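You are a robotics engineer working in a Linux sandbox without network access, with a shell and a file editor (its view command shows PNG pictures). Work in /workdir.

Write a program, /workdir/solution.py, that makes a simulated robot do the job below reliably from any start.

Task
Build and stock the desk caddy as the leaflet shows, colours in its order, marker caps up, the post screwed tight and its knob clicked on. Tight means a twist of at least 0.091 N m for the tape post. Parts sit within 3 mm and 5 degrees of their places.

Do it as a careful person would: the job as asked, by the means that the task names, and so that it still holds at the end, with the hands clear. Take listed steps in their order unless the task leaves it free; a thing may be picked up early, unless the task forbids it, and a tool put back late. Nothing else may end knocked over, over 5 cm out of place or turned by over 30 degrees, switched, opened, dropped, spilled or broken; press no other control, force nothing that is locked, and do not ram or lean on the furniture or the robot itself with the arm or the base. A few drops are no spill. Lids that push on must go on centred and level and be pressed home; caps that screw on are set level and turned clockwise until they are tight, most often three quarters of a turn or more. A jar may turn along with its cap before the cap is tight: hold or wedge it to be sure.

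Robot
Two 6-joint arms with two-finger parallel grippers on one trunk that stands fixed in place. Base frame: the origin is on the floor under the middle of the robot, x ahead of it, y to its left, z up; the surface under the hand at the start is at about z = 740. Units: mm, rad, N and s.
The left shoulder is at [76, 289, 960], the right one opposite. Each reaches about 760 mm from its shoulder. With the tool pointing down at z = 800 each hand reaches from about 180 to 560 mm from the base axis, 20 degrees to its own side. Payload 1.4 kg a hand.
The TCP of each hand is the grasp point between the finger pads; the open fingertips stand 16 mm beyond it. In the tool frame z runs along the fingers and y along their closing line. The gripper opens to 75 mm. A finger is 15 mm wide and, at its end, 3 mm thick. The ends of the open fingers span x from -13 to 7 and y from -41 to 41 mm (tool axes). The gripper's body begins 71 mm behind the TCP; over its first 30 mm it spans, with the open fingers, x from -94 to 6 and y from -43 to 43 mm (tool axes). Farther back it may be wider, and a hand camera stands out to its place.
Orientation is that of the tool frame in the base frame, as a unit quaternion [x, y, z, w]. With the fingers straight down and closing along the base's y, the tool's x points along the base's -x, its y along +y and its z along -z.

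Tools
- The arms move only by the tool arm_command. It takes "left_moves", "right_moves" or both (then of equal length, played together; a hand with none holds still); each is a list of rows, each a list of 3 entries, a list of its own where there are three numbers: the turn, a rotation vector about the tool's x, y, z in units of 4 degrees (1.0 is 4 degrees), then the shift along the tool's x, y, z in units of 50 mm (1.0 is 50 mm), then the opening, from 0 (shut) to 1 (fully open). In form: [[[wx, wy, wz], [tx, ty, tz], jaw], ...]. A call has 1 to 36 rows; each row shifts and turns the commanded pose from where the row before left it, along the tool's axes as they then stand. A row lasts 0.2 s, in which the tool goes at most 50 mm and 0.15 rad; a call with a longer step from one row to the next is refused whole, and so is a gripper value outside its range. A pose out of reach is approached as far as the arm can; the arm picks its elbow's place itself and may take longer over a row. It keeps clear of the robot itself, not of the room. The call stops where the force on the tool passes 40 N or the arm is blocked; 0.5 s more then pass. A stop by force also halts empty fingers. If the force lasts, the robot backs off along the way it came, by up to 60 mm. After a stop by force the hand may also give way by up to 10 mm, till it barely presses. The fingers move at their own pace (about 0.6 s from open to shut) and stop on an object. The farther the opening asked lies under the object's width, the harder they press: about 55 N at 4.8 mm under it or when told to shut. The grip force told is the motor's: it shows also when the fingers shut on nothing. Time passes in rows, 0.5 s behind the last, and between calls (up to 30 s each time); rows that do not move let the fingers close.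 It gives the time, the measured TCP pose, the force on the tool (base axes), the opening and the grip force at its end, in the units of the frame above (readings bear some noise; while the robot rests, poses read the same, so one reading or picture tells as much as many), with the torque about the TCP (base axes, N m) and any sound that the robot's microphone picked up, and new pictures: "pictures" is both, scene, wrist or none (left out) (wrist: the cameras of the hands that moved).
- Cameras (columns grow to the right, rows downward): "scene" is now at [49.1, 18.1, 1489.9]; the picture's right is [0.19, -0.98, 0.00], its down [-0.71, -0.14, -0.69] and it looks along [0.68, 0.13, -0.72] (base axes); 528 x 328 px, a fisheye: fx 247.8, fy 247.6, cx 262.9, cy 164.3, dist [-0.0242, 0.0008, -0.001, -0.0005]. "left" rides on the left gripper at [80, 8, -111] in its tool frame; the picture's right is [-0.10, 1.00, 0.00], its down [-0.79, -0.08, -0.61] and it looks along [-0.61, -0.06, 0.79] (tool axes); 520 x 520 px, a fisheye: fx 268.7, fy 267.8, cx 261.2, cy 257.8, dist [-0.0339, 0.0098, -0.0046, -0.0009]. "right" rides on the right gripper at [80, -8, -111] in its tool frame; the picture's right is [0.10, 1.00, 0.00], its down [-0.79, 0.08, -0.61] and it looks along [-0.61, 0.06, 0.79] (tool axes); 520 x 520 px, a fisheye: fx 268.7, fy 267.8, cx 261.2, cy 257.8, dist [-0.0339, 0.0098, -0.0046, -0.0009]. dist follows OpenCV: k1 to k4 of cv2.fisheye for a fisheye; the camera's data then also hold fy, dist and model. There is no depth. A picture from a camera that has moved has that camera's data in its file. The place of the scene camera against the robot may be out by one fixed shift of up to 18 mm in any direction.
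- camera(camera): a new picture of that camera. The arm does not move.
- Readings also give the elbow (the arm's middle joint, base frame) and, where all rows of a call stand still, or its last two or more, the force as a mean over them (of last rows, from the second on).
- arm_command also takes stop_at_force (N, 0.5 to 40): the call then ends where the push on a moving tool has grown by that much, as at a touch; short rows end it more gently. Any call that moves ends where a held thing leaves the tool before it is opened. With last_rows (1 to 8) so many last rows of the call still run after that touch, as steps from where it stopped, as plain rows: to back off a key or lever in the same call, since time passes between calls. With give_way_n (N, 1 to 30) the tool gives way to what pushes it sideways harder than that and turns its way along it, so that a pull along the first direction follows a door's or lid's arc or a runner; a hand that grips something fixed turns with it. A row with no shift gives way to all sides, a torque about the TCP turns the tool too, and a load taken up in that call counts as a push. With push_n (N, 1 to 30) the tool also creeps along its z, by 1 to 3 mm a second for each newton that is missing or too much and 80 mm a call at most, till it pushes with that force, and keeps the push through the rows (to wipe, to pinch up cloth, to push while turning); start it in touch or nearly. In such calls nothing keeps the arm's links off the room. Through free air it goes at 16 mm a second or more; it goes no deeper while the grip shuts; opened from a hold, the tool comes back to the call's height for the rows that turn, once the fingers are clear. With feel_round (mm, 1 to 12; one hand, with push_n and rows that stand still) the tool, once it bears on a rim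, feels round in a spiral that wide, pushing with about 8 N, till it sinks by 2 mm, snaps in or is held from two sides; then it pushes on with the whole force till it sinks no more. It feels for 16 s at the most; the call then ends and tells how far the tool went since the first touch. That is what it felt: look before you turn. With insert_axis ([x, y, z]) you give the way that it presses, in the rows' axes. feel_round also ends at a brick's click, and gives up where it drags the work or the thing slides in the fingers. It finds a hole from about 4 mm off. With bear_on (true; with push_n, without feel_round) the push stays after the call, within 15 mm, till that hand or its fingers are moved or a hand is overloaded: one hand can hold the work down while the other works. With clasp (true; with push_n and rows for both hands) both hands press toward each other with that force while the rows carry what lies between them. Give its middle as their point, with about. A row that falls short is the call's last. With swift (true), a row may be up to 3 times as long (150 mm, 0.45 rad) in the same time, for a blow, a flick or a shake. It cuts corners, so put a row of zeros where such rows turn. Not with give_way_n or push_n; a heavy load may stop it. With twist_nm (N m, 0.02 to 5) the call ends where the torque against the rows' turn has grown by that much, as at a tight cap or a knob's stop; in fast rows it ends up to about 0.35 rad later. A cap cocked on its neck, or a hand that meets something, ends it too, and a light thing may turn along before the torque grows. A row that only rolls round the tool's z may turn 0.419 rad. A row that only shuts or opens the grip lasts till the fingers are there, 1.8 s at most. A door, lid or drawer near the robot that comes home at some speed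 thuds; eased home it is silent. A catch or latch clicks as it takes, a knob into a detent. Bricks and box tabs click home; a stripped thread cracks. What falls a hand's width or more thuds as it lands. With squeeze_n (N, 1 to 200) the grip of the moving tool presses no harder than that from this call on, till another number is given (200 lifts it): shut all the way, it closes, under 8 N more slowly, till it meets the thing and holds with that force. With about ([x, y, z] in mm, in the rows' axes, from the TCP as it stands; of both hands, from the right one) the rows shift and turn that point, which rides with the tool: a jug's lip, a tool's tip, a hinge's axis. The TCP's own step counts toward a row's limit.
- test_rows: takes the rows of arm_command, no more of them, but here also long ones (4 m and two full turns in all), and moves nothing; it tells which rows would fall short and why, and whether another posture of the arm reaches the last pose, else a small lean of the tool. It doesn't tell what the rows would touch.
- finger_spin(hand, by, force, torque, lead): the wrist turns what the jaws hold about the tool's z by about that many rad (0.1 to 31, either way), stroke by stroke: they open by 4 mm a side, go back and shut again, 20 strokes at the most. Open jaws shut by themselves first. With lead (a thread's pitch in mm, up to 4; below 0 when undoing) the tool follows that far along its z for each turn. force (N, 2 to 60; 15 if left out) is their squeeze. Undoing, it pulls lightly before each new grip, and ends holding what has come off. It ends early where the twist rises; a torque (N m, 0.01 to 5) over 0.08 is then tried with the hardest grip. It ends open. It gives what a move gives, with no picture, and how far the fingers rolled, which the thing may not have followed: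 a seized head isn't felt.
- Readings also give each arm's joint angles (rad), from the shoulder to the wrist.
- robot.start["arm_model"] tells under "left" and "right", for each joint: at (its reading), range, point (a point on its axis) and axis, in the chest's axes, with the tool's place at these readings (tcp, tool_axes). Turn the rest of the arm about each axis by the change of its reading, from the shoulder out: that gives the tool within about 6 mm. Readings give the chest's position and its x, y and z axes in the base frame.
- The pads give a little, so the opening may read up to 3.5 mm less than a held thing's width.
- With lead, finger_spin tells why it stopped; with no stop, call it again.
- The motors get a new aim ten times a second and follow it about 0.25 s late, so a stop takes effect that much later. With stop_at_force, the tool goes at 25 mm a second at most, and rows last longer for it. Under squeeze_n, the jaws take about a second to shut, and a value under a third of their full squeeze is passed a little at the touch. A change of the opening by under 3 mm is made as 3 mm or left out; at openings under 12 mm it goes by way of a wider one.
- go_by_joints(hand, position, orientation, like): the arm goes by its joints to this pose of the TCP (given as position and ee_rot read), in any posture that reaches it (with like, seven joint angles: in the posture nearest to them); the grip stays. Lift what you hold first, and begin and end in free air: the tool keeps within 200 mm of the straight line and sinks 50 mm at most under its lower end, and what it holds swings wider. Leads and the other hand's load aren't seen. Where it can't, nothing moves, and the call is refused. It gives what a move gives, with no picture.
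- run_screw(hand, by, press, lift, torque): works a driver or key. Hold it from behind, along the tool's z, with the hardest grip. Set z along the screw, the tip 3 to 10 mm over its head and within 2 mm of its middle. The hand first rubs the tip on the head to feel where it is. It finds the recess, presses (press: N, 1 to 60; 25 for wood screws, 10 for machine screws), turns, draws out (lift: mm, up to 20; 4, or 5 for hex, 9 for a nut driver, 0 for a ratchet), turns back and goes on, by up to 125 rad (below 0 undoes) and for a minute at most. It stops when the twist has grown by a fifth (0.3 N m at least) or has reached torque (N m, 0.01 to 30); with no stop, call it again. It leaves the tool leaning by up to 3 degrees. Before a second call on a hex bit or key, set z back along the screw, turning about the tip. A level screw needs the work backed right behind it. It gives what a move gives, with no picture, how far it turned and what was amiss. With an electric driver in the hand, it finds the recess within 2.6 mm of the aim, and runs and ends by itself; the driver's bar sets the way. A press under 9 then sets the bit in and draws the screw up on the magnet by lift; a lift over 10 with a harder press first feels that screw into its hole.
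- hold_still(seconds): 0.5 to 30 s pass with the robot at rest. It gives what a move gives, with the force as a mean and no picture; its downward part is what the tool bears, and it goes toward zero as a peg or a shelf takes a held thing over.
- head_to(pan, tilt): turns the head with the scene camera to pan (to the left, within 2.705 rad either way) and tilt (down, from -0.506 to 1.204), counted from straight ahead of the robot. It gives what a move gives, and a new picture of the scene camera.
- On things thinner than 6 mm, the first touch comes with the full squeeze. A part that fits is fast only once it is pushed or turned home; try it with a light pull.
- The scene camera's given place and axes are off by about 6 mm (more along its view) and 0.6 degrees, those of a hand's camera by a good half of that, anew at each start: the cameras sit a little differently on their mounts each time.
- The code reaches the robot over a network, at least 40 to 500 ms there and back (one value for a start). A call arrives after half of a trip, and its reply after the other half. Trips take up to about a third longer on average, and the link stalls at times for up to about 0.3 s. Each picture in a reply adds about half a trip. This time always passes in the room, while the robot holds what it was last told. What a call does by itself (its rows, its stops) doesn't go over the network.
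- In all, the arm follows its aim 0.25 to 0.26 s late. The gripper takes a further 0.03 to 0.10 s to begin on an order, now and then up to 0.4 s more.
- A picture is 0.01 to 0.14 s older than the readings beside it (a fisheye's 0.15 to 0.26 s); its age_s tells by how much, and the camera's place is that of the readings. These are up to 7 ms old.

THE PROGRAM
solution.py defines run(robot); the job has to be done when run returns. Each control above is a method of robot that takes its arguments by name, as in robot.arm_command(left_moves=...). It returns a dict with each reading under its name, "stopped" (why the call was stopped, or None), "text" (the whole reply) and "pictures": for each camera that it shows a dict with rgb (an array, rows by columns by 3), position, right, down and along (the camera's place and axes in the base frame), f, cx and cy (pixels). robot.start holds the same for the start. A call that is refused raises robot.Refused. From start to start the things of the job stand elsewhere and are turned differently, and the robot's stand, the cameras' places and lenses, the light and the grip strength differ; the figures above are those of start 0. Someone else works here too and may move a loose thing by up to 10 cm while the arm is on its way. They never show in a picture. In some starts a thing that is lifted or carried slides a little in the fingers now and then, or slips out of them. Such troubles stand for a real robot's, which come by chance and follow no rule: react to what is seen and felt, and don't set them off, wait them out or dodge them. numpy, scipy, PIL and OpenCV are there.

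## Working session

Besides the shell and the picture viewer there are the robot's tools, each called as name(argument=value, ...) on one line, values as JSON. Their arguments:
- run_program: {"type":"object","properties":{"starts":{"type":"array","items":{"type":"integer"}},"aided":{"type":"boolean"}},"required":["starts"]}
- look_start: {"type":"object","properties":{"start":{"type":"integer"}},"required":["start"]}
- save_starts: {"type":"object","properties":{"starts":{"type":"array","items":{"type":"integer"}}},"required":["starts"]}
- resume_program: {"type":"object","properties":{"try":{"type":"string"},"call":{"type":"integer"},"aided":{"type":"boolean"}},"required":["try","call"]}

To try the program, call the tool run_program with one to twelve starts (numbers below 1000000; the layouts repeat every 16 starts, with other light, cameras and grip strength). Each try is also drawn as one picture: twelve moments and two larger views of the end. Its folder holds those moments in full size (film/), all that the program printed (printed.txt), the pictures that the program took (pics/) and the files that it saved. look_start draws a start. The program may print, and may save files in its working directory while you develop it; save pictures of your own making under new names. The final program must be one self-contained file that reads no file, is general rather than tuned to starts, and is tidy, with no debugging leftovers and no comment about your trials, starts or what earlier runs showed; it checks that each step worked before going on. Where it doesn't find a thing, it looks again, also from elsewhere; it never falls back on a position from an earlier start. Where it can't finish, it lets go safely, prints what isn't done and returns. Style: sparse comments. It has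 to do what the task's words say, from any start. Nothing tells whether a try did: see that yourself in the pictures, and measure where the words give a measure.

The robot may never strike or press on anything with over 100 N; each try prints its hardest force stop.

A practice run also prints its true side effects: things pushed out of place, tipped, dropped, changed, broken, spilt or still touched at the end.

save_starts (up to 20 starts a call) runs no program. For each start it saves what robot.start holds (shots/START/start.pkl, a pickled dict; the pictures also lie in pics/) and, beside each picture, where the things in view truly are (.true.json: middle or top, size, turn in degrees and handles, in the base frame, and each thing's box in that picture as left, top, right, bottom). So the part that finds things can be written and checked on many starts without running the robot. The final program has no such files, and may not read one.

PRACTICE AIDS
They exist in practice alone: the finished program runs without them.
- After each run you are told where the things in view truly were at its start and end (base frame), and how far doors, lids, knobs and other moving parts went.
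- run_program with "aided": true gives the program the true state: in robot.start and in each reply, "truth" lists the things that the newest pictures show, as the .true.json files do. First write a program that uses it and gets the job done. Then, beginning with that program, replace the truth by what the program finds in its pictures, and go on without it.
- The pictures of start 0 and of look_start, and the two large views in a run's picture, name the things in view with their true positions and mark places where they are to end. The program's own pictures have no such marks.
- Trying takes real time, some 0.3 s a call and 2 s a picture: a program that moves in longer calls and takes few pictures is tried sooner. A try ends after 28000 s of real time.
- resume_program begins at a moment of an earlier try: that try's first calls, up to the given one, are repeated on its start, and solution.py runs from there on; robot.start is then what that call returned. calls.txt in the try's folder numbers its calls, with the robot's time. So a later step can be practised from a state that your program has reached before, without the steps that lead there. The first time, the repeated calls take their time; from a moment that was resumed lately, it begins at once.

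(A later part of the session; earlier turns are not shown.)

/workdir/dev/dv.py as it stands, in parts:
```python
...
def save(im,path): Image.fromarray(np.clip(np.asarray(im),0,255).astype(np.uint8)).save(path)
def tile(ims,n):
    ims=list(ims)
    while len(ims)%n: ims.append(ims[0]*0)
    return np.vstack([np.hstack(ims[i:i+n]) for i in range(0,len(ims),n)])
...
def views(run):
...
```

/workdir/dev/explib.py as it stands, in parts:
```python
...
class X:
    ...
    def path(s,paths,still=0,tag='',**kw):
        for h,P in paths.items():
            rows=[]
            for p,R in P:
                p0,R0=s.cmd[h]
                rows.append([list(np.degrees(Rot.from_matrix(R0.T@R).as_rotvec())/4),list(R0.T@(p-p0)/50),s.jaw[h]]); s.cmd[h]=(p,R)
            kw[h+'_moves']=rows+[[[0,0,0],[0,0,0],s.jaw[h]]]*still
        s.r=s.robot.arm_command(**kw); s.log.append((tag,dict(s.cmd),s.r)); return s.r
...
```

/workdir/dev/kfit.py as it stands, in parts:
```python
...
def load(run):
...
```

run_program(starts=[16,17,18,19,20,21,23,24,25,26,27,28], aided=true)

```text
start 16: the program ran to its end; ended at 15 s after 6 calls; force stops 0; side effects: none; picture: runs/010_start16/film.png
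truly, at the start (base frame, mm): caddy base middle [405.0, -30.0, 753.0], turned -88.0 degrees; long caddy wall middle [249.0, -31.0, 772.0], turned -103.0 degrees; long caddy wall middle [290.0, -40.0, 772.0], turned -103.0 degrees; caddy cross wall middle [461.0, 276.0, 777.0], turned -4.0 degrees; caddy cross wall middle [459.0, 238.0, 777.0], turned -4.0 degrees; caddy cross wall middle [456.0, 200.0, 777.0], turned -4.0 degrees; caddy cross wall middle [454.0, 162.0, 777.0], turned -4.0 degrees; marker plate middle [402.0, 345.0, 748.0], turned 175.0 degrees; red felt marker middle [480.0, -366.0, 805.0], turned -90.0 degrees; blue felt marker middle [480.0, -274.0, 805.0], turned -90.0 degrees; green felt marker middle [480.0, -320.0, 805.0], turned -90.0 degrees; yellow memo block middle [327.0, -243.0, 779.0], turned 116.0 degrees; pink memo block middle [298.0, 149.0, 779.0], turned -121.0 degrees; purple tape roll middle [396.0, -462.0, 747.0], turned 147.0 degrees; orange tape roll middle [396.0, -242.0, 747.0], turned -128.0 degrees; black tape roll middle [314.0, -467.0, 747.0], turned 156.0 degrees
truly, at the end (base frame, mm): caddy base middle [405.0, -30.0, 753.0], turned -88.0 degrees; long caddy wall middle [249.0, -31.0, 772.0], turned -103.0 degrees; long caddy wall middle [290.0, -40.0, 772.0], turned -103.0 degrees; caddy cross wall middle [461.0, 276.0, 777.0], turned -4.0 degrees; caddy cross wall middle [459.0, 238.0, 777.0], turned -4.0 degrees; caddy cross wall middle [456.0, 200.0, 777.0], turned -4.0 degrees; caddy cross wall middle [454.0, 162.0, 777.0], turned -4.0 degrees; marker plate middle [402.0, 345.0, 748.0], turned 175.0 degrees; red felt marker middle [480.0, -366.0, 805.0], turned -90.0 degrees; blue felt marker middle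 [480.0, -274.0, 805.0], turned -90.0 degrees; green felt marker middle [480.0, -320.0, 805.0], turned -90.0 degrees; yellow memo block middle [327.0, -243.0, 779.0], turned 116.0 degrees; pink memo block middle [298.0, 149.0, 779.0], turned -121.0 degrees; purple tape roll middle [396.0, -462.0, 747.0], turned 147.0 degrees; orange tape roll middle [396.0, -242.0, 747.0], turned -128.0 degrees; black tape roll middle [314.0, -467.0, 747.0], turned 156.0 degrees

start 17: the program ran to its end; ended at 15 s after 6 calls; force stops 0; side effects: none; picture: runs/010_start17/film.png
truly, at the start (base frame, mm): caddy base middle [481.0, 1.0, 753.0], turned -80.0 degrees; long caddy wall middle [297.0, -19.0, 772.0], turned -94.0 degrees; long caddy wall middle [339.0, -22.0, 772.0], turned -94.0 degrees; caddy cross wall middle [566.0, 337.0, 777.0], turned -3.0 degrees; caddy cross wall middle [564.0, 299.0, 777.0], turned -3.0 degrees; caddy cross wall middle [562.0, 261.0, 777.0], turned -3.0 degrees; caddy cross wall middle [560.0, 224.0, 777.0], turned -3.0 degrees; marker plate middle [412.0, 301.0, 748.0], turned -134.0 degrees; red felt marker middle [580.0, -332.0, 805.0], turned -83.0 degrees; blue felt marker middle [569.0, -241.0, 805.0], turned -83.0 degrees; green felt marker middle [574.0, -287.0, 805.0], turned -83.0 degrees; yellow memo block middle [359.0, 166.0, 779.0], turned 26.0 degrees; pink memo block middle [533.0, 424.0, 779.0], turned -16.0 degrees; purple tape roll middle [317.0, -311.0, 747.0], turned 131.0 degrees; orange tape roll middle [372.0, -419.0, 747.0], turned 98.0 degrees; black tape roll middle [410.0, -351.0, 747.0], turned -91.0 degrees
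truly, at the end (base frame, mm): caddy base middle [481.0, 1.0, 753.0], turned -80.0 degrees; long caddy wall middle [297.0, -19.0, 772.0], turned -94.0 degrees; long caddy wall middle [339.0, -22.0, 772.0], turned -94.0 degrees; caddy cross wall middle [566.0, 337.0, 777.0], turned -3.0 degrees; caddy cross wall middle [564.0, 299.0, 777.0], turned -3.0 degrees; caddy cross wall middle [562.0, 261.0, 777.0], turned -3.0 degrees; caddy cross wall middle [560.0, 224.0, 777.0], turned -3.0 degrees; marker plate middle [412.0, 301.0, 748.0], turned -134.0 degrees; red felt marker middle [580.0, -332.0, 805.0], turned -83.0 degrees; blue felt marker middle [569.0, -241.0, 805.0], turned -83.0 degrees; green felt marker middle [574.0, -287.0, 805.0], turned -83.0 degrees; yellow memo block middle [359.0, 166.0, 779.0], turned 26.0 degrees; pink memo block middle [533.0, 424.0, 779.0], turned -16.0 degrees; purple tape roll middle [317.0, -311.0, 747.0], turned 131.0 degrees; orange tape roll middle [372.0, -419.0, 747.0], turned 98.0 degrees; black tape roll middle [410.0, -351.0, 747.0], turned -91.0 degrees

start 18: the program ran to its end; ended at 16 s after 6 calls; force stops 0; side effects: none; picture: runs/010_start18/film.png
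truly, at the start (base frame, mm): caddy base middle [425.0, -135.0, 753.0], turned -87.0 degrees; long caddy wall middle [258.0, -142.0, 772.0], turned -106.0 degrees; long caddy wall middle [299.0, -154.0, 772.0], turned -106.0 degrees; caddy cross wall middle [443.0, 231.0, 777.0], turned -2.0 degrees; caddy cross wall middle [441.0, 193.0, 777.0], turned -2.0 degrees; caddy cross wall middle [439.0, 155.0, 777.0], turned -2.0 degrees; caddy cross wall middle [438.0, 117.0, 777.0], turned -2.0 degrees; marker plate middle [264.0, 151.0, 748.0], turned 106.0 degrees; red felt marker middle [438.0, -428.0, 805.0], turned -93.0 degrees; blue felt marker middle [443.0, -336.0, 805.0], turned -93.0 degrees; green felt marker middle [440.0, -382.0, 805.0], turned -93.0 degrees; yellow memo block middle [268.0, 318.0, 779.0], turned 156.0 degrees; pink memo block middle [536.0, 304.0, 779.0], turned 8.0 degrees; purple tape roll middle [210.0, -386.0, 747.0], turned -43.0 degrees; orange tape roll middle [281.0, -314.0, 747.0], turned 179.0 degrees; black tape roll middle [300.0, -515.0, 747.0], turned -139.0 degrees
truly, at the end (base frame, mm): caddy base middle [425.0, -135.0, 753.0], turned -87.0 degrees; long caddy wall middle [258.0, -142.0, 772.0], turned -106.0 degrees; long caddy wall middle [299.0, -154.0, 772.0], turned -106.0 degrees; caddy cross wall middle [443.0, 231.0, 777.0], turned -2.0 degrees; caddy cross wall middle [441.0, 193.0, 777.0], turned -2.0 degrees; caddy cross wall middle [439.0, 155.0, 777.0], turned -2.0 degrees; caddy cross wall middle [438.0, 117.0, 777.0], turned -2.0 degrees; marker plate middle [264.0, 151.0, 748.0], turned 106.0 degrees; red felt marker middle [438.0, -428.0, 805.0], turned -93.0 degrees; blue felt marker middle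 [443.0, -336.0, 805.0], turned -93.0 degrees; green felt marker middle [440.0, -382.0, 805.0], turned -93.0 degrees; yellow memo block middle [268.0, 318.0, 779.0], turned 156.0 degrees; pink memo block middle [536.0, 304.0, 779.0], turned 8.0 degrees; purple tape roll middle [210.0, -386.0, 747.0], turned -43.0 degrees; orange tape roll middle [281.0, -314.0, 747.0], turned 179.0 degrees; black tape roll middle [300.0, -515.0, 747.0], turned -139.0 degrees

start 19: the program ran to its end; ended at 14 s after 6 calls; force stops 0; side effects: none; picture: runs/010_start19/film.png
truly, at the start (base frame, mm): caddy base middle [529.0, 76.0, 753.0], turned -104.0 degrees; long caddy wall middle [336.0, 41.0, 772.0], turned -72.0 degrees; long caddy wall middle [376.0, 54.0, 772.0], turned -72.0 degrees; caddy cross wall middle [493.0, 395.0, 777.0], turned 7.0 degrees; caddy cross wall middle [498.0, 357.0, 777.0], turned 7.0 degrees; caddy cross wall middle [503.0, 319.0, 777.0], turned 7.0 degrees; caddy cross wall middle [507.0, 281.0, 777.0], turned 7.0 degrees; marker plate middle [375.0, 381.0, 748.0], turned -77.0 degrees; red felt marker middle [558.0, -208.0, 805.0], turned -93.0 degrees; blue felt marker middle [563.0, -116.0, 805.0], turned -93.0 degrees; green felt marker middle [561.0, -162.0, 805.0], turned -93.0 degrees; yellow memo block middle [542.0, 464.0, 779.0], turned 6.0 degrees; pink memo block middle [390.0, 278.0, 779.0], turned -154.0 degrees; purple tape roll middle [476.0, -136.0, 747.0], turned 105.0 degrees; orange tape roll middle [379.0, -117.0, 747.0], turned 34.0 degrees; black tape roll middle [545.0, -336.0, 747.0], turned -42.0 degrees
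truly, at the end (base frame, mm): caddy base middle [529.0, 76.0, 753.0], turned -104.0 degrees; long caddy wall middle [336.0, 41.0, 772.0], turned -72.0 degrees; long caddy wall middle [376.0, 54.0, 772.0], turned -72.0 degrees; caddy cross wall middle [493.0, 395.0, 777.0], turned 7.0 degrees; caddy cross wall middle [498.0, 357.0, 777.0], turned 7.0 degrees; caddy cross wall middle [503.0, 319.0, 777.0], turned 7.0 degrees; caddy cross wall middle [507.0, 281.0, 777.0], turned 7.0 degrees; marker plate middle [375.0, 381.0, 748.0], turned -77.0 degrees; blue felt marker middle [563.0, -116.0, 805.0], turned -93.0 degrees; yellow memo block middle [542.0, 464.0, 779.0], turned 6.0 degrees; pink memo block middle [390.0, 278.0, 779.0], turned -154.0 degrees; purple tape roll middle [476.0, -136.0, 747.0], turned 105.0 degrees; orange tape roll middle [379.0, -117.0, 747.0], turned 34.0 degrees; black tape roll middle [545.0, -336.0, 747.0], turned -42.0 degrees; white tape roll middle [436.0, -382.0, 747.0], turned 109.0 degrees; tape post middle [390.0, -301.0, 753.0], turned 108.0 degrees

start 20: the program ran to its end; ended at 14 s after 6 calls; force stops 0; side effects: none; picture: runs/010_start20/film.png
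truly, at the start (base frame, mm): caddy base middle [473.0, 23.0, 753.0], turned -76.0 degrees; long caddy wall middle [305.0, 50.0, 772.0], turned -84.0 degrees; long caddy wall middle [346.0, 55.0, 772.0], turned -84.0 degrees; caddy cross wall middle [499.0, 388.0, 777.0], turned 4.0 degrees; caddy cross wall middle [502.0, 351.0, 777.0], turned 4.0 degrees; caddy cross wall middle [504.0, 313.0, 777.0], turned 4.0 degrees; caddy cross wall middle [507.0, 275.0, 777.0], turned 4.0 degrees; marker plate middle [329.0, 331.0, 748.0], turned -155.0 degrees; red felt marker middle [499.0, -262.0, 805.0], turned -97.0 degrees; blue felt marker middle [511.0, -170.0, 805.0], turned -97.0 degrees; green felt marker middle [505.0, -216.0, 805.0], turned -97.0 degrees; yellow memo block middle [600.0, 333.0, 779.0], turned 58.0 degrees; pink memo block middle [323.0, 202.0, 779.0], turned 88.0 degrees; purple tape roll middle [725.0, -216.0, 747.0], turned 99.0 degrees; orange tape roll middle [375.0, -244.0, 747.0], turned -53.0 degrees; black tape roll middle [275.0, -138.0, 747.0], turned -120.0 degrees
truly, at the end (base frame, mm): caddy base middle [473.0, 23.0, 753.0], turned -76.0 degrees; long caddy wall middle [305.0, 50.0, 772.0], turned -84.0 degrees; long caddy wall middle [346.0, 55.0, 772.0], turned -84.0 degrees; caddy cross wall middle [499.0, 388.0, 777.0], turned 4.0 degrees; caddy cross wall middle [502.0, 351.0, 777.0], turned 4.0 degrees; caddy cross wall middle [504.0, 313.0, 777.0], turned 4.0 degrees; caddy cross wall middle [507.0, 275.0, 777.0], turned 4.0 degrees; marker plate middle [329.0, 331.0, 748.0], turned -155.0 degrees; red felt marker middle [499.0, -262.0, 805.0], turned -97.0 degrees; green felt marker middle [505.0, -216.0, 805.0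], turned -97.0 degrees; yellow memo block middle [600.0, 333.0, 779.0], turned 58.0 degrees; pink memo block middle [323.0, 202.0, 779.0], turned 88.0 degrees; purple tape roll middle [725.0, -216.0, 747.0], turned 99.0 degrees; orange tape roll middle [375.0, -244.0, 747.0], turned -53.0 degrees; black tape roll middle [275.0, -138.0, 747.0], turned -120.0 degrees; white tape roll middle [605.0, -271.0, 747.0], turned -159.0 degrees

start 21: the program ran to its end; ended at 14 s after 6 calls; force stops 0; side effects: none; picture: runs/010_start21/film.png
truly, at the start (base frame, mm): caddy base middle [487.0, 33.0, 753.0], turned -83.0 degrees; long caddy wall middle [317.0, 101.0, 772.0], turned -96.0 degrees; long caddy wall middle [359.0, 96.0, 772.0], turned -96.0 degrees; caddy cross wall middle [560.0, 366.0, 777.0], turned 10.0 degrees; caddy cross wall middle [566.0, 328.0, 777.0], turned 10.0 degrees; caddy cross wall middle [573.0, 291.0, 777.0], turned 10.0 degrees; caddy cross wall middle [579.0, 254.0, 777.0], turned 10.0 degrees; marker plate middle [389.0, 292.0, 748.0], turned 51.0 degrees; red felt marker middle [411.0, -251.0, 805.0], turned -103.0 degrees; blue felt marker middle [432.0, -161.0, 805.0], turned -103.0 degrees; green felt marker middle [422.0, -206.0, 805.0], turned -103.0 degrees; yellow memo block middle [298.0, 263.0, 779.0], turned 20.0 degrees; pink memo block middle [323.0, 394.0, 779.0], turned 65.0 degrees; purple tape roll middle [397.0, -329.0, 747.0], turned 179.0 degrees; orange tape roll middle [590.0, -306.0, 747.0], turned 111.0 degrees; black tape roll middle [315.0, -243.0, 747.0], turned -81.0 degrees
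truly, at the end (base frame, mm): caddy base middle [487.0, 33.0, 753.0], turned -83.0 degrees; long caddy wall middle [317.0, 101.0, 772.0], turned -96.0 degrees; long caddy wall middle [359.0, 96.0, 772.0], turned -96.0 degrees; caddy cross wall middle [560.0, 366.0, 777.0], turned 10.0 degrees; caddy cross wall middle [566.0, 328.0, 777.0], turned 10.0 degrees; caddy cross wall middle [573.0, 291.0, 777.0], turned 10.0 degrees; caddy cross wall middle [579.0, 254.0, 777.0], turned 10.0 degrees; marker plate middle [389.0, 292.0, 748.0], turned 51.0 degrees; red felt marker middle [411.0, -251.0, 805.0], turned -103.0 degrees; blue felt marker middle [432.0, -161.0, 805.0], turned -103.0 degrees; green felt marker middle [422.0, -206.0, 805.0], turned -103.0 degrees; yellow memo block middle [298.0, 263.0, 779.0], turned 20.0 degrees; pink memo block middle [323.0, 394.0, 779.0], turned 65.0 degrees; purple tape roll middle [397.0, -329.0, 747.0], turned 179.0 degrees; orange tape roll middle [590.0, -306.0, 747.0], turned 111.0 degrees; black tape roll middle [315.0, -243.0, 747.0], turned -81.0 degrees

start 23: the program ran to its end; ended at 15 s after 6 calls; force stops 0; side effects: none; picture: runs/010_start23/film.png
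truly, at the start (base frame, mm): caddy base middle [544.0, -81.0, 753.0], turned -87.0 degrees; long caddy wall middle [367.0, 44.0, 772.0], turned -98.0 degrees; long caddy wall middle [409.0, 38.0, 772.0], turned -98.0 degrees; caddy cross wall middle [549.0, 266.0, 777.0], turned -3.0 degrees; caddy cross wall middle [547.0, 228.0, 777.0], turned -3.0 degrees; caddy cross wall middle [545.0, 190.0, 777.0], turned -3.0 degrees; caddy cross wall middle [544.0, 152.0, 777.0], turned -3.0 degrees; marker plate middle [647.0, 325.0, 748.0], turned 90.0 degrees; red felt marker middle [551.0, -367.0, 805.0], turned -78.0 degrees; blue felt marker middle [532.0, -277.0, 805.0], turned -78.0 degrees; green felt marker middle [542.0, -322.0, 805.0], turned -78.0 degrees; yellow memo block middle [455.0, 193.0, 779.0], turned 136.0 degrees; pink memo block middle [305.0, 233.0, 779.0], turned -168.0 degrees; purple tape roll middle [313.0, -372.0, 747.0], turned 59.0 degrees; orange tape roll middle [426.0, -177.0, 747.0], turned -135.0 degrees; black tape roll middle [355.0, -293.0, 747.0], turned 63.0 degrees
truly, at the end (base frame, mm): caddy base middle [544.0, -81.0, 753.0], turned -87.0 degrees; long caddy wall middle [367.0, 44.0, 772.0], turned -98.0 degrees; long caddy wall middle [409.0, 38.0, 772.0], turned -98.0 degrees; caddy cross wall middle [549.0, 266.0, 777.0], turned -3.0 degrees; caddy cross wall middle [547.0, 228.0, 777.0], turned -3.0 degrees; caddy cross wall middle [545.0, 190.0, 777.0], turned -3.0 degrees; caddy cross wall middle [544.0, 152.0, 777.0], turned -3.0 degrees; marker plate middle [647.0, 325.0, 748.0], turned 90.0 degrees; red felt marker middle [551.0, -367.0, 805.0], turned -78.0 degrees; blue felt marker middle [532.0, -277.0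, 805.0], turned -78.0 degrees; green felt marker middle [542.0, -322.0, 805.0], turned -78.0 degrees; yellow memo block middle [455.0, 193.0, 779.0], turned 136.0 degrees; pink memo block middle [305.0, 233.0, 779.0], turned -168.0 degrees; purple tape roll middle [313.0, -372.0, 747.0], turned 59.0 degrees; orange tape roll middle [426.0, -177.0, 747.0], turned -135.0 degrees; black tape roll middle [355.0, -293.0, 747.0], turned 63.0 degrees

start 24: the program ran to its end; ended at 14 s after 6 calls; force stops 0; side effects: none; picture: runs/010_start24/film.png
truly, at the start (base frame, mm): caddy base middle [421.0, -34.0, 753.0], turned -95.0 degrees; long caddy wall middle [214.0, 20.0, 772.0], turned -88.0 degrees; long caddy wall middle [256.0, 22.0, 772.0], turned -88.0 degrees; caddy cross wall middle [455.0, 337.0, 777.0], turned 0.0 degrees; caddy cross wall middle [455.0, 299.0, 777.0], turned 0.0 degrees; caddy cross wall middle [455.0, 261.0, 777.0], turned 0.0 degrees; caddy cross wall middle [455.0, 223.0, 777.0], turned 0.0 degrees; marker plate middle [334.0, 339.0, 748.0], turned -119.0 degrees; red felt marker middle [450.0, -307.0, 805.0], turned -61.0 degrees; blue felt marker middle [406.0, -226.0, 805.0], turned -61.0 degrees; green felt marker middle [428.0, -266.0, 805.0], turned -61.0 degrees; yellow memo block middle [462.0, 153.0, 779.0], turned 74.0 degrees; pink memo block middle [326.0, 234.0, 779.0], turned 129.0 degrees; purple tape roll middle [300.0, -345.0, 747.0], turned -26.0 degrees; orange tape roll middle [234.0, -218.0, 747.0], turned 55.0 degrees; black tape roll middle [420.0, -396.0, 747.0], turned -134.0 degrees
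truly, at the end (base frame, mm): caddy base middle [421.0, -34.0, 753.0], turned -95.0 degrees; long caddy wall middle [214.0, 20.0, 772.0], turned -88.0 degrees; long caddy wall middle [256.0, 22.0, 772.0], turned -88.0 degrees; caddy cross wall middle [455.0, 337.0, 777.0], turned 0.0 degrees; caddy cross wall middle [455.0, 299.0, 777.0], turned 0.0 degrees; caddy cross wall middle [455.0, 261.0, 777.0], turned 0.0 degrees; caddy cross wall middle [455.0, 223.0, 777.0], turned 0.0 degrees; marker plate middle [334.0, 339.0, 748.0], turned -119.0 degrees; red felt marker middle [450.0, -307.0, 805.0], turned -61.0 degrees; blue felt marker middle [406.0, -226.0, 805.0], turned -61.0 degrees; green felt marker middle [428.0, -266.0, 805.0], turned -61.0 degrees; yellow memo block middle [462.0, 153.0, 779.0], turned 74.0 degrees; pink memo block middle [326.0, 234.0, 779.0], turned 129.0 degrees; purple tape roll middle [300.0, -345.0, 747.0], turned -26.0 degrees; orange tape roll middle [234.0, -218.0, 747.0], turned 55.0 degrees; black tape roll middle [420.0, -396.0, 747.0], turned -134.0 degrees

start 25: the program ran to its end; ended at 14 s after 6 calls; force stops 0; side effects: none; picture: runs/010_start25/film.png
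truly, at the start (base frame, mm): caddy base middle [494.0, 114.0, 753.0], turned -85.0 degrees; long caddy wall middle [310.0, 95.0, 772.0], turned -108.0 degrees; long caddy wall middle [350.0, 82.0, 772.0], turned -108.0 degrees; caddy cross wall middle [554.0, 414.0, 777.0], turned 15.0 degrees; caddy cross wall middle [564.0, 377.0, 777.0], turned 15.0 degrees; caddy cross wall middle [573.0, 341.0, 777.0], turned 15.0 degrees; caddy cross wall middle [583.0, 304.0, 777.0], turned 15.0 degrees; marker plate middle [351.0, 409.0, 748.0], turned -107.0 degrees; red felt marker middle [496.0, -246.0, 805.0], turned -101.0 degrees; blue felt marker middle [513.0, -156.0, 805.0], turned -101.0 degrees; green felt marker middle [505.0, -201.0, 805.0], turned -101.0 degrees; yellow memo block middle [280.0, 234.0, 779.0], turned 56.0 degrees; pink memo block middle [406.0, 296.0, 779.0], turned -2.0 degrees; purple tape roll middle [264.0, -151.0, 747.0], turned 111.0 degrees; orange tape roll middle [298.0, -240.0, 747.0], turned -26.0 degrees; black tape roll middle [333.0, -105.0, 747.0], turned 96.0 degrees
truly, at the end (base frame, mm): caddy base middle [494.0, 114.0, 753.0], turned -85.0 degrees; long caddy wall middle [310.0, 95.0, 772.0], turned -108.0 degrees; long caddy wall middle [350.0, 82.0, 772.0], turned -108.0 degrees; caddy cross wall middle [554.0, 414.0, 777.0], turned 15.0 degrees; caddy cross wall middle [564.0, 377.0, 777.0], turned 15.0 degrees; caddy cross wall middle [573.0, 341.0, 777.0], turned 15.0 degrees; caddy cross wall middle [583.0, 304.0, 777.0], turned 15.0 degrees; marker plate middle [351.0, 409.0, 748.0], turned -107.0 degrees; red felt marker middle [496.0, -246.0, 805.0], turned -101.0 degrees; green felt marker middle [505.0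, -201.0, 805.0], turned -101.0 degrees; yellow memo block middle [280.0, 234.0, 779.0], turned 56.0 degrees; pink memo block middle [406.0, 296.0, 779.0], turned -2.0 degrees; purple tape roll middle [264.0, -151.0, 747.0], turned 111.0 degrees; orange tape roll middle [298.0, -240.0, 747.0], turned -26.0 degrees; black tape roll middle [333.0, -105.0, 747.0], turned 96.0 degrees; white tape roll middle [373.0, -342.0, 747.0], turned 139.0 degrees

start 26: the program ran to its end; ended at 16 s after 6 calls; force stops 0; side effects: none; picture: runs/010_start26/film.png
truly, at the start (base frame, mm): caddy base middle [437.0, 44.0, 753.0], turned 84.0 degrees; long caddy wall middle [268.0, 89.0, 772.0], turned -97.0 degrees; long caddy wall middle [310.0, 83.0, 772.0], turned -97.0 degrees; caddy cross wall middle [461.0, 385.0, 777.0], turned 4.0 degrees; caddy cross wall middle [464.0, 347.0, 777.0], turned 4.0 degrees; caddy cross wall middle [466.0, 309.0, 777.0], turned 4.0 degrees; caddy cross wall middle [469.0, 271.0, 777.0], turned 4.0 degrees; marker plate middle [254.0, 288.0, 748.0], turned 47.0 degrees; red felt marker middle [426.0, -323.0, 805.0], turned -90.0 degrees; blue felt marker middle [425.0, -231.0, 805.0], turned -90.0 degrees; green felt marker middle [425.0, -277.0, 805.0], turned -90.0 degrees; yellow memo block middle [191.0, 102.0, 779.0], turned 175.0 degrees; pink memo block middle [295.0, 414.0, 779.0], turned -31.0 degrees; purple tape roll middle [341.0, -228.0, 747.0], turned 69.0 degrees; orange tape roll middle [328.0, -92.0, 747.0], turned 122.0 degrees; black tape roll middle [509.0, -352.0, 747.0], turned 114.0 degrees
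truly, at the end (base frame, mm): caddy base middle [437.0, 44.0, 753.0], turned 84.0 degrees; long caddy wall middle [268.0, 89.0, 772.0], turned -97.0 degrees; long caddy wall middle [310.0, 83.0, 772.0], turned -97.0 degrees; caddy cross wall middle [461.0, 385.0, 777.0], turned 4.0 degrees; caddy cross wall middle [464.0, 347.0, 777.0], turned 4.0 degrees; caddy cross wall middle [466.0, 309.0, 777.0], turned 4.0 degrees; caddy cross wall middle [469.0, 271.0, 777.0], turned 4.0 degrees; marker plate middle [254.0, 288.0, 748.0], turned 47.0 degrees; red felt marker middle [426.0, -323.0, 805.0], turned -90.0 degrees; blue felt marker middle [425.0, -231.0, 805.0], turned -90.0 degrees; green felt marker middle [425.0, -277.0, 805.0], turned -90.0 degrees; yellow memo block middle [191.0, 102.0, 779.0], turned 175.0 degrees; pink memo block middle [295.0, 414.0, 779.0], turned -31.0 degrees; purple tape roll middle [341.0, -228.0, 747.0], turned 69.0 degrees; orange tape roll middle [328.0, -92.0, 747.0], turned 122.0 degrees; black tape roll middle [509.0, -352.0, 747.0], turned 114.0 degrees

start 27: the program ran to its end; ended at 14 s after 6 calls; force stops 0; side effects: none; picture: runs/010_start27/film.png
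truly, at the start (base frame, mm): caddy base middle [534.0, -22.0, 753.0], turned -93.0 degrees; long caddy wall middle [359.0, 13.0, 772.0], turned -100.0 degrees; long caddy wall middle [400.0, 5.0, 772.0], turned -100.0 degrees; caddy cross wall middle [581.0, 320.0, 777.0], turned -9.0 degrees; caddy cross wall middle [575.0, 283.0, 777.0], turned -9.0 degrees; caddy cross wall middle [569.0, 245.0, 777.0], turned -9.0 degrees; caddy cross wall middle [563.0, 207.0, 777.0], turned -9.0 degrees; marker plate middle [413.0, 336.0, 748.0], turned -29.0 degrees; red felt marker middle [544.0, -382.0, 805.0], turned -88.0 degrees; blue felt marker middle [541.0, -290.0, 805.0], turned -88.0 degrees; green felt marker middle [543.0, -336.0, 805.0], turned -88.0 degrees; yellow memo block middle [361.0, 223.0, 779.0], turned 83.0 degrees; pink memo block middle [301.0, 333.0, 779.0], turned 121.0 degrees; purple tape roll middle [462.0, -374.0, 747.0], turned -65.0 degrees; orange tape roll middle [315.0, -313.0, 747.0], turned 59.0 degrees; black tape roll middle [320.0, -436.0, 747.0], turned 131.0 degrees
truly, at the end (base frame, mm): caddy base middle [534.0, -22.0, 753.0], turned -93.0 degrees; long caddy wall middle [359.0, 13.0, 772.0], turned -100.0 degrees; long caddy wall middle [400.0, 5.0, 772.0], turned -100.0 degrees; caddy cross wall middle [581.0, 320.0, 777.0], turned -9.0 degrees; caddy cross wall middle [575.0, 283.0, 777.0], turned -9.0 degrees; caddy cross wall middle [569.0, 245.0, 777.0], turned -9.0 degrees; caddy cross wall middle [563.0, 207.0, 777.0], turned -9.0 degrees; marker plate middle [413.0, 336.0, 748.0], turned -29.0 degrees; red felt marker middle [544.0, -382.0, 805.0], turned -88.0 degrees; blue felt marker middle [541.0, -290.0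, 805.0], turned -88.0 degrees; green felt marker middle [543.0, -336.0, 805.0], turned -88.0 degrees; yellow memo block middle [361.0, 223.0, 779.0], turned 83.0 degrees; pink memo block middle [301.0, 333.0, 779.0], turned 121.0 degrees; purple tape roll middle [462.0, -374.0, 747.0], turned -65.0 degrees; orange tape roll middle [315.0, -313.0, 747.0], turned 59.0 degrees; black tape roll middle [320.0, -436.0, 747.0], turned 131.0 degrees

start 28: the program ran to its end; ended at 14 s after 6 calls; force stops 0; side effects: none; picture: runs/010_start28/film.png
truly, at the start (base frame, mm): caddy base middle [467.0, 129.0, 753.0], turned -99.0 degrees; long caddy wall middle [297.0, 164.0, 772.0], turned -90.0 degrees; long caddy wall middle [339.0, 164.0, 772.0], turned -90.0 degrees; caddy cross wall middle [574.0, 472.0, 777.0], turned -27.0 degrees; caddy cross wall middle [556.0, 438.0, 777.0], turned -27.0 degrees; caddy cross wall middle [539.0, 404.0, 777.0], turned -27.0 degrees; caddy cross wall middle [522.0, 370.0, 777.0], turned -27.0 degrees; marker plate middle [315.0, 489.0, 748.0], turned 155.0 degrees; red felt marker middle [512.0, -199.0, 805.0], turned -96.0 degrees; blue felt marker middle [521.0, -107.0, 805.0], turned -96.0 degrees; green felt marker middle [517.0, -153.0, 805.0], turned -96.0 degrees; yellow memo block middle [346.0, 336.0, 779.0], turned 64.0 degrees; pink memo block middle [422.0, 421.0, 779.0], turned 11.0 degrees; purple tape roll middle [330.0, -302.0, 747.0], turned 13.0 degrees; orange tape roll middle [319.0, -94.0, 747.0], turned -61.0 degrees; black tape roll middle [428.0, -181.0, 747.0], turned 136.0 degrees
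truly, at the end (base frame, mm): caddy base middle [467.0, 129.0, 753.0], turned -99.0 degrees; long caddy wall middle [297.0, 164.0, 772.0], turned -90.0 degrees; long caddy wall middle [339.0, 164.0, 772.0], turned -90.0 degrees; caddy cross wall middle [574.0, 472.0, 777.0], turned -27.0 degrees; caddy cross wall middle [556.0, 438.0, 777.0], turned -27.0 degrees; caddy cross wall middle [539.0, 404.0, 777.0], turned -27.0 degrees; caddy cross wall middle [522.0, 370.0, 777.0], turned -27.0 degrees; marker plate middle [315.0, 489.0, 748.0], turned 155.0 degrees; blue felt marker middle [521.0, -107.0, 805.0], turned -96.0 degrees; green felt marker middle [517.0, -153.0, 805.0], turned -96.0 degrees; yellow memo block middle [346.0, 336.0, 779.0], turned 64.0 degrees; pink memo block middle [422.0, 421.0, 779.0], turned 11.0 degrees; purple tape roll middle [330.0, -302.0, 747.0], turned 13.0 degrees; orange tape roll middle [319.0, -94.0, 747.0], turned -61.0 degrees; black tape roll middle [428.0, -181.0, 747.0], turned 136.0 degrees; white tape roll middle [288.0, -202.0, 747.0], turned -158.0 degrees
```

run_program(starts=[22,29,30,31], aided=true)

```text
start 22: the program ran to its end; ended at 14 s after 6 calls; force stops 0; side effects: none; picture: runs/011_start22/film.png
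truly, at the start (base frame, mm): caddy base middle [485.0, 99.0, 753.0], turned -83.0 degrees; long caddy wall middle [290.0, 134.0, 772.0], turned -79.0 degrees; long caddy wall middle [331.0, 142.0, 772.0], turned -79.0 degrees; caddy cross wall middle [414.0, 409.0, 777.0], turned 27.0 degrees; caddy cross wall middle [431.0, 375.0, 777.0], turned 27.0 degrees; caddy cross wall middle [448.0, 341.0, 777.0], turned 27.0 degrees; caddy cross wall middle [466.0, 307.0, 777.0], turned 27.0 degrees; marker plate middle [290.0, 461.0, 748.0], turned -31.0 degrees; red felt marker middle [530.0, -216.0, 805.0], turned -90.0 degrees; blue felt marker middle [530.0, -124.0, 805.0], turned -90.0 degrees; green felt marker middle [530.0, -170.0, 805.0], turned -90.0 degrees; yellow memo block middle [310.0, 306.0, 779.0], turned -141.0 degrees; pink memo block middle [636.0, 432.0, 779.0], turned -93.0 degrees; purple tape roll middle [354.0, -86.0, 747.0], turned 179.0 degrees; orange tape roll middle [281.0, -94.0, 747.0], turned 48.0 degrees; black tape roll middle [656.0, -209.0, 747.0], turned -94.0 degrees
truly, at the end (base frame, mm): caddy base middle [485.0, 99.0, 753.0], turned -83.0 degrees; long caddy wall middle [290.0, 134.0, 772.0], turned -79.0 degrees; long caddy wall middle [331.0, 142.0, 772.0], turned -79.0 degrees; caddy cross wall middle [414.0, 409.0, 777.0], turned 27.0 degrees; caddy cross wall middle [431.0, 375.0, 777.0], turned 27.0 degrees; caddy cross wall middle [448.0, 341.0, 777.0], turned 27.0 degrees; caddy cross wall middle [466.0, 307.0, 777.0], turned 27.0 degrees; marker plate middle [290.0, 461.0, 748.0], turned -31.0 degrees; red felt marker middle [530.0, -216.0, 805.0], turned -90.0 degrees; blue felt marker middle [530.0, -124.0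, 805.0], turned -90.0 degrees; yellow memo block middle [310.0, 306.0, 779.0], turned -141.0 degrees; pink memo block middle [636.0, 432.0, 779.0], turned -93.0 degrees; purple tape roll middle [354.0, -86.0, 747.0], turned 179.0 degrees; orange tape roll middle [281.0, -94.0, 747.0], turned 48.0 degrees; black tape roll middle [656.0, -209.0, 747.0], turned -94.0 degrees; white tape roll middle [373.0, -219.0, 747.0], turned -179.0 degrees

start 29: the program ran to its end; ended at 16 s after 6 calls; force stops 0; side effects: none; picture: runs/011_start29/film.png
truly, at the start (base frame, mm): caddy base middle [470.0, -35.0, 753.0], turned -95.0 degrees; long caddy wall middle [311.0, 0.0, 772.0], turned -105.0 degrees; long caddy wall middle [351.0, -11.0, 772.0], turned -105.0 degrees; caddy cross wall middle [505.0, 322.0, 777.0], turned -20.0 degrees; caddy cross wall middle [492.0, 286.0, 777.0], turned -20.0 degrees; caddy cross wall middle [479.0, 251.0, 777.0], turned -20.0 degrees; caddy cross wall middle [466.0, 215.0, 777.0], turned -20.0 degrees; marker plate middle [303.0, 196.0, 748.0], turned 120.0 degrees; red felt marker middle [500.0, -314.0, 805.0], turned -84.0 degrees; blue felt marker middle [491.0, -223.0, 805.0], turned -84.0 degrees; green felt marker middle [496.0, -269.0, 805.0], turned -84.0 degrees; yellow memo block middle [327.0, 391.0, 779.0], turned 177.0 degrees; pink memo block middle [471.0, 137.0, 779.0], turned 93.0 degrees; purple tape roll middle [436.0, -416.0, 747.0], turned 69.0 degrees; orange tape roll middle [346.0, -176.0, 747.0], turned 179.0 degrees; black tape roll middle [275.0, -279.0, 747.0], turned 70.0 degrees
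truly, at the end (base frame, mm): caddy base middle [470.0, -35.0, 753.0], turned -95.0 degrees; long caddy wall middle [311.0, 0.0, 772.0], turned -105.0 degrees; long caddy wall middle [351.0, -11.0, 772.0], turned -105.0 degrees; caddy cross wall middle [505.0, 322.0, 777.0], turned -20.0 degrees; caddy cross wall middle [492.0, 286.0, 777.0], turned -20.0 degrees; caddy cross wall middle [479.0, 251.0, 777.0], turned -20.0 degrees; caddy cross wall middle [466.0, 215.0, 777.0], turned -20.0 degrees; marker plate middle [303.0, 196.0, 748.0], turned 120.0 degrees; red felt marker middle [500.0, -314.0, 805.0], turned -84.0 degrees; blue felt marker middle [491.0, -223.0, 805.0], turned -84.0 degrees; green felt marker middle [496.0, -269.0, 805.0], turned -84.0 degrees; yellow memo block middle [327.0, 391.0, 779.0], turned 177.0 degrees; pink memo block middle [471.0, 137.0, 779.0], turned 93.0 degrees; purple tape roll middle [436.0, -416.0, 747.0], turned 69.0 degrees; orange tape roll middle [346.0, -176.0, 747.0], turned 179.0 degrees; black tape roll middle [275.0, -279.0, 747.0], turned 70.0 degrees

start 30: the program ran to its end; ended at 14 s after 6 calls; force stops 0; side effects: none; picture: runs/011_start30/film.png
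truly, at the start (base frame, mm): caddy base middle [464.0, 97.0, 753.0], turned -101.0 degrees; long caddy wall middle [298.0, 74.0, 772.0], turned -85.0 degrees; long caddy wall middle [340.0, 77.0, 772.0], turned -85.0 degrees; caddy cross wall middle [519.0, 412.0, 777.0], turned -38.0 degrees; caddy cross wall middle [496.0, 382.0, 777.0], turned -38.0 degrees; caddy cross wall middle [473.0, 353.0, 777.0], turned -38.0 degrees; caddy cross wall middle [449.0, 323.0, 777.0], turned -38.0 degrees; marker plate middle [329.0, 405.0, 748.0], turned -171.0 degrees; red felt marker middle [496.0, -200.0, 805.0], turned -101.0 degrees; blue felt marker middle [513.0, -110.0, 805.0], turned -101.0 degrees; green felt marker middle [504.0, -155.0, 805.0], turned -101.0 degrees; yellow memo block middle [339.0, 230.0, 779.0], turned 161.0 degrees; pink memo block middle [255.0, 282.0, 779.0], turned 170.0 degrees; purple tape roll middle [345.0, -190.0, 747.0], turned 10.0 degrees; orange tape roll middle [413.0, -197.0, 747.0], turned -175.0 degrees; black tape roll middle [397.0, -118.0, 747.0], turned 152.0 degrees
truly, at the end (base frame, mm): caddy base middle [464.0, 97.0, 753.0], turned -101.0 degrees; long caddy wall middle [298.0, 74.0, 772.0], turned -85.0 degrees; long caddy wall middle [340.0, 77.0, 772.0], turned -85.0 degrees; caddy cross wall middle [519.0, 412.0, 777.0], turned -38.0 degrees; caddy cross wall middle [496.0, 382.0, 777.0], turned -38.0 degrees; caddy cross wall middle [473.0, 353.0, 777.0], turned -38.0 degrees; caddy cross wall middle [449.0, 323.0, 777.0], turned -38.0 degrees; marker plate middle [329.0, 405.0, 748.0], turned -171.0 degrees; blue felt marker middle [513.0, -110.0, 805.0], turned -101.0 degrees; green felt marker middle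 [504.0, -155.0, 805.0], turned -101.0 degrees; yellow memo block middle [339.0, 230.0, 779.0], turned 161.0 degrees; pink memo block middle [255.0, 282.0, 779.0], turned 170.0 degrees; purple tape roll middle [345.0, -190.0, 747.0], turned 10.0 degrees; orange tape roll middle [413.0, -197.0, 747.0], turned -175.0 degrees; black tape roll middle [397.0, -118.0, 747.0], turned 152.0 degrees; white tape roll middle [299.0, -321.0, 747.0], turned -110.0 degrees

start 31: the program ran to its end; ended at 14 s after 6 calls; force stops 0; side effects: none; picture: runs/011_start31/film.png
truly, at the start (base frame, mm): caddy base middle [424.0, 68.0, 753.0], turned -87.0 degrees; long caddy wall middle [244.0, 157.0, 772.0], turned -91.0 degrees; long caddy wall middle [286.0, 157.0, 772.0], turned -91.0 degrees; caddy cross wall middle [439.0, 368.0, 777.0], turned -9.0 degrees; caddy cross wall middle [433.0, 331.0, 777.0], turned -9.0 degrees; caddy cross wall middle [427.0, 293.0, 777.0], turned -9.0 degrees; caddy cross wall middle [421.0, 255.0, 777.0], turned -9.0 degrees; marker plate middle [307.0, 376.0, 748.0], turned 88.0 degrees; red felt marker middle [439.0, -235.0, 805.0], turned -86.0 degrees; blue felt marker middle [433.0, -143.0, 805.0], turned -86.0 degrees; green felt marker middle [436.0, -189.0, 805.0], turned -86.0 degrees; yellow memo block middle [217.0, 304.0, 779.0], turned 131.0 degrees; pink memo block middle [534.0, 297.0, 779.0], turned -103.0 degrees; purple tape roll middle [233.0, -322.0, 747.0], turned -95.0 degrees; orange tape roll middle [214.0, -194.0, 747.0], turned -89.0 degrees; black tape roll middle [361.0, -171.0, 747.0], turned 171.0 degrees
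truly, at the end (base frame, mm): caddy base middle [424.0, 68.0, 753.0], turned -87.0 degrees; long caddy wall middle [244.0, 157.0, 772.0], turned -91.0 degrees; long caddy wall middle [286.0, 157.0, 772.0], turned -91.0 degrees; caddy cross wall middle [439.0, 368.0, 777.0], turned -9.0 degrees; caddy cross wall middle [433.0, 331.0, 777.0], turned -9.0 degrees; caddy cross wall middle [427.0, 293.0, 777.0], turned -9.0 degrees; caddy cross wall middle [421.0, 255.0, 777.0], turned -9.0 degrees; marker plate middle [307.0, 376.0, 748.0], turned 88.0 degrees; red felt marker middle [439.0, -235.0, 805.0], turned -86.0 degrees; blue felt marker middle [433.0, -143.0, 805.0], turned -86.0 degrees; green felt marker middle [436.0, -189.0, 805.0], turned -86.0 degrees; yellow memo block middle [217.0, 304.0, 779.0], turned 131.0 degrees; pink memo block middle [534.0, 297.0, 779.0], turned -103.0 degrees; purple tape roll middle [233.0, -322.0, 747.0], turned -95.0 degrees; orange tape roll middle [214.0, -194.0, 747.0], turned -89.0 degrees; black tape roll middle [361.0, -171.0, 747.0], turned 171.0 degrees
```

```bash
cd /workdir; ls runs
```

```text
002_start6
003_start6
004_start6
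005_start22
005_start6
006_start6
007_start6
008_start0
008_start6
009_start0
010_start16
010_start17
010_start18
010_start19
010_start20
010_start21
010_start23
010_start24
010_start25
010_start26
010_start27
010_start28
011_start22
011_start29
011_start30
011_start31
```

```bash
cd /workdir
python -c "
import sys,glob; sys.path.insert(0,'dev')
from dv import *
ims=[]
for s in range(16,32):
    run=glob.glob(f'runs/01[01]_start{s}')[0][5:]
    vs,T=views(run); ims.append(cv2.resize(vs[0].rgb[50:260,90:440],None,fx=1.4,fy=1.4,interpolation=cv2.INTER_CUBIC))
    for n in ('tape post','post knob'):
        pass
print(set(k for s in glob.glob('runs/01[01]_*') for t,c,r in pickle.load(open(s+'/log.pkl','rb')) for k in [(x['name'],tuple(x['size'])) for x in r.get('truth',[])]))
save(tile(ims,4),'tmp/a.png')
"
```

```text
{('yellow memo block', (21.0, 42.0, 78.0)), ('blue felt marker', (14.0, 14.0, 123.0)), ('marker plate', (99.0, 55.0, 16.0)), ('red felt marker', (14.0, 14.0, 123.0)), ('long caddy wall', (187.0, 5.0, 57.0)), ('caddy cross wall', (78.0, 5.0, 66.0)), ('purple tape roll', (42.0, 42.0, 15.0)), ('pink memo block', (21.0, 42.0, 78.0)), ('orange tape roll', (42.0, 42.0, 15.0)), ('green felt marker', (14.0, 14.0, 123.0)), ('caddy base', (282.0, 96.0, 26.0)), ('black tape roll', (42.0, 42.0, 15.0))}
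```

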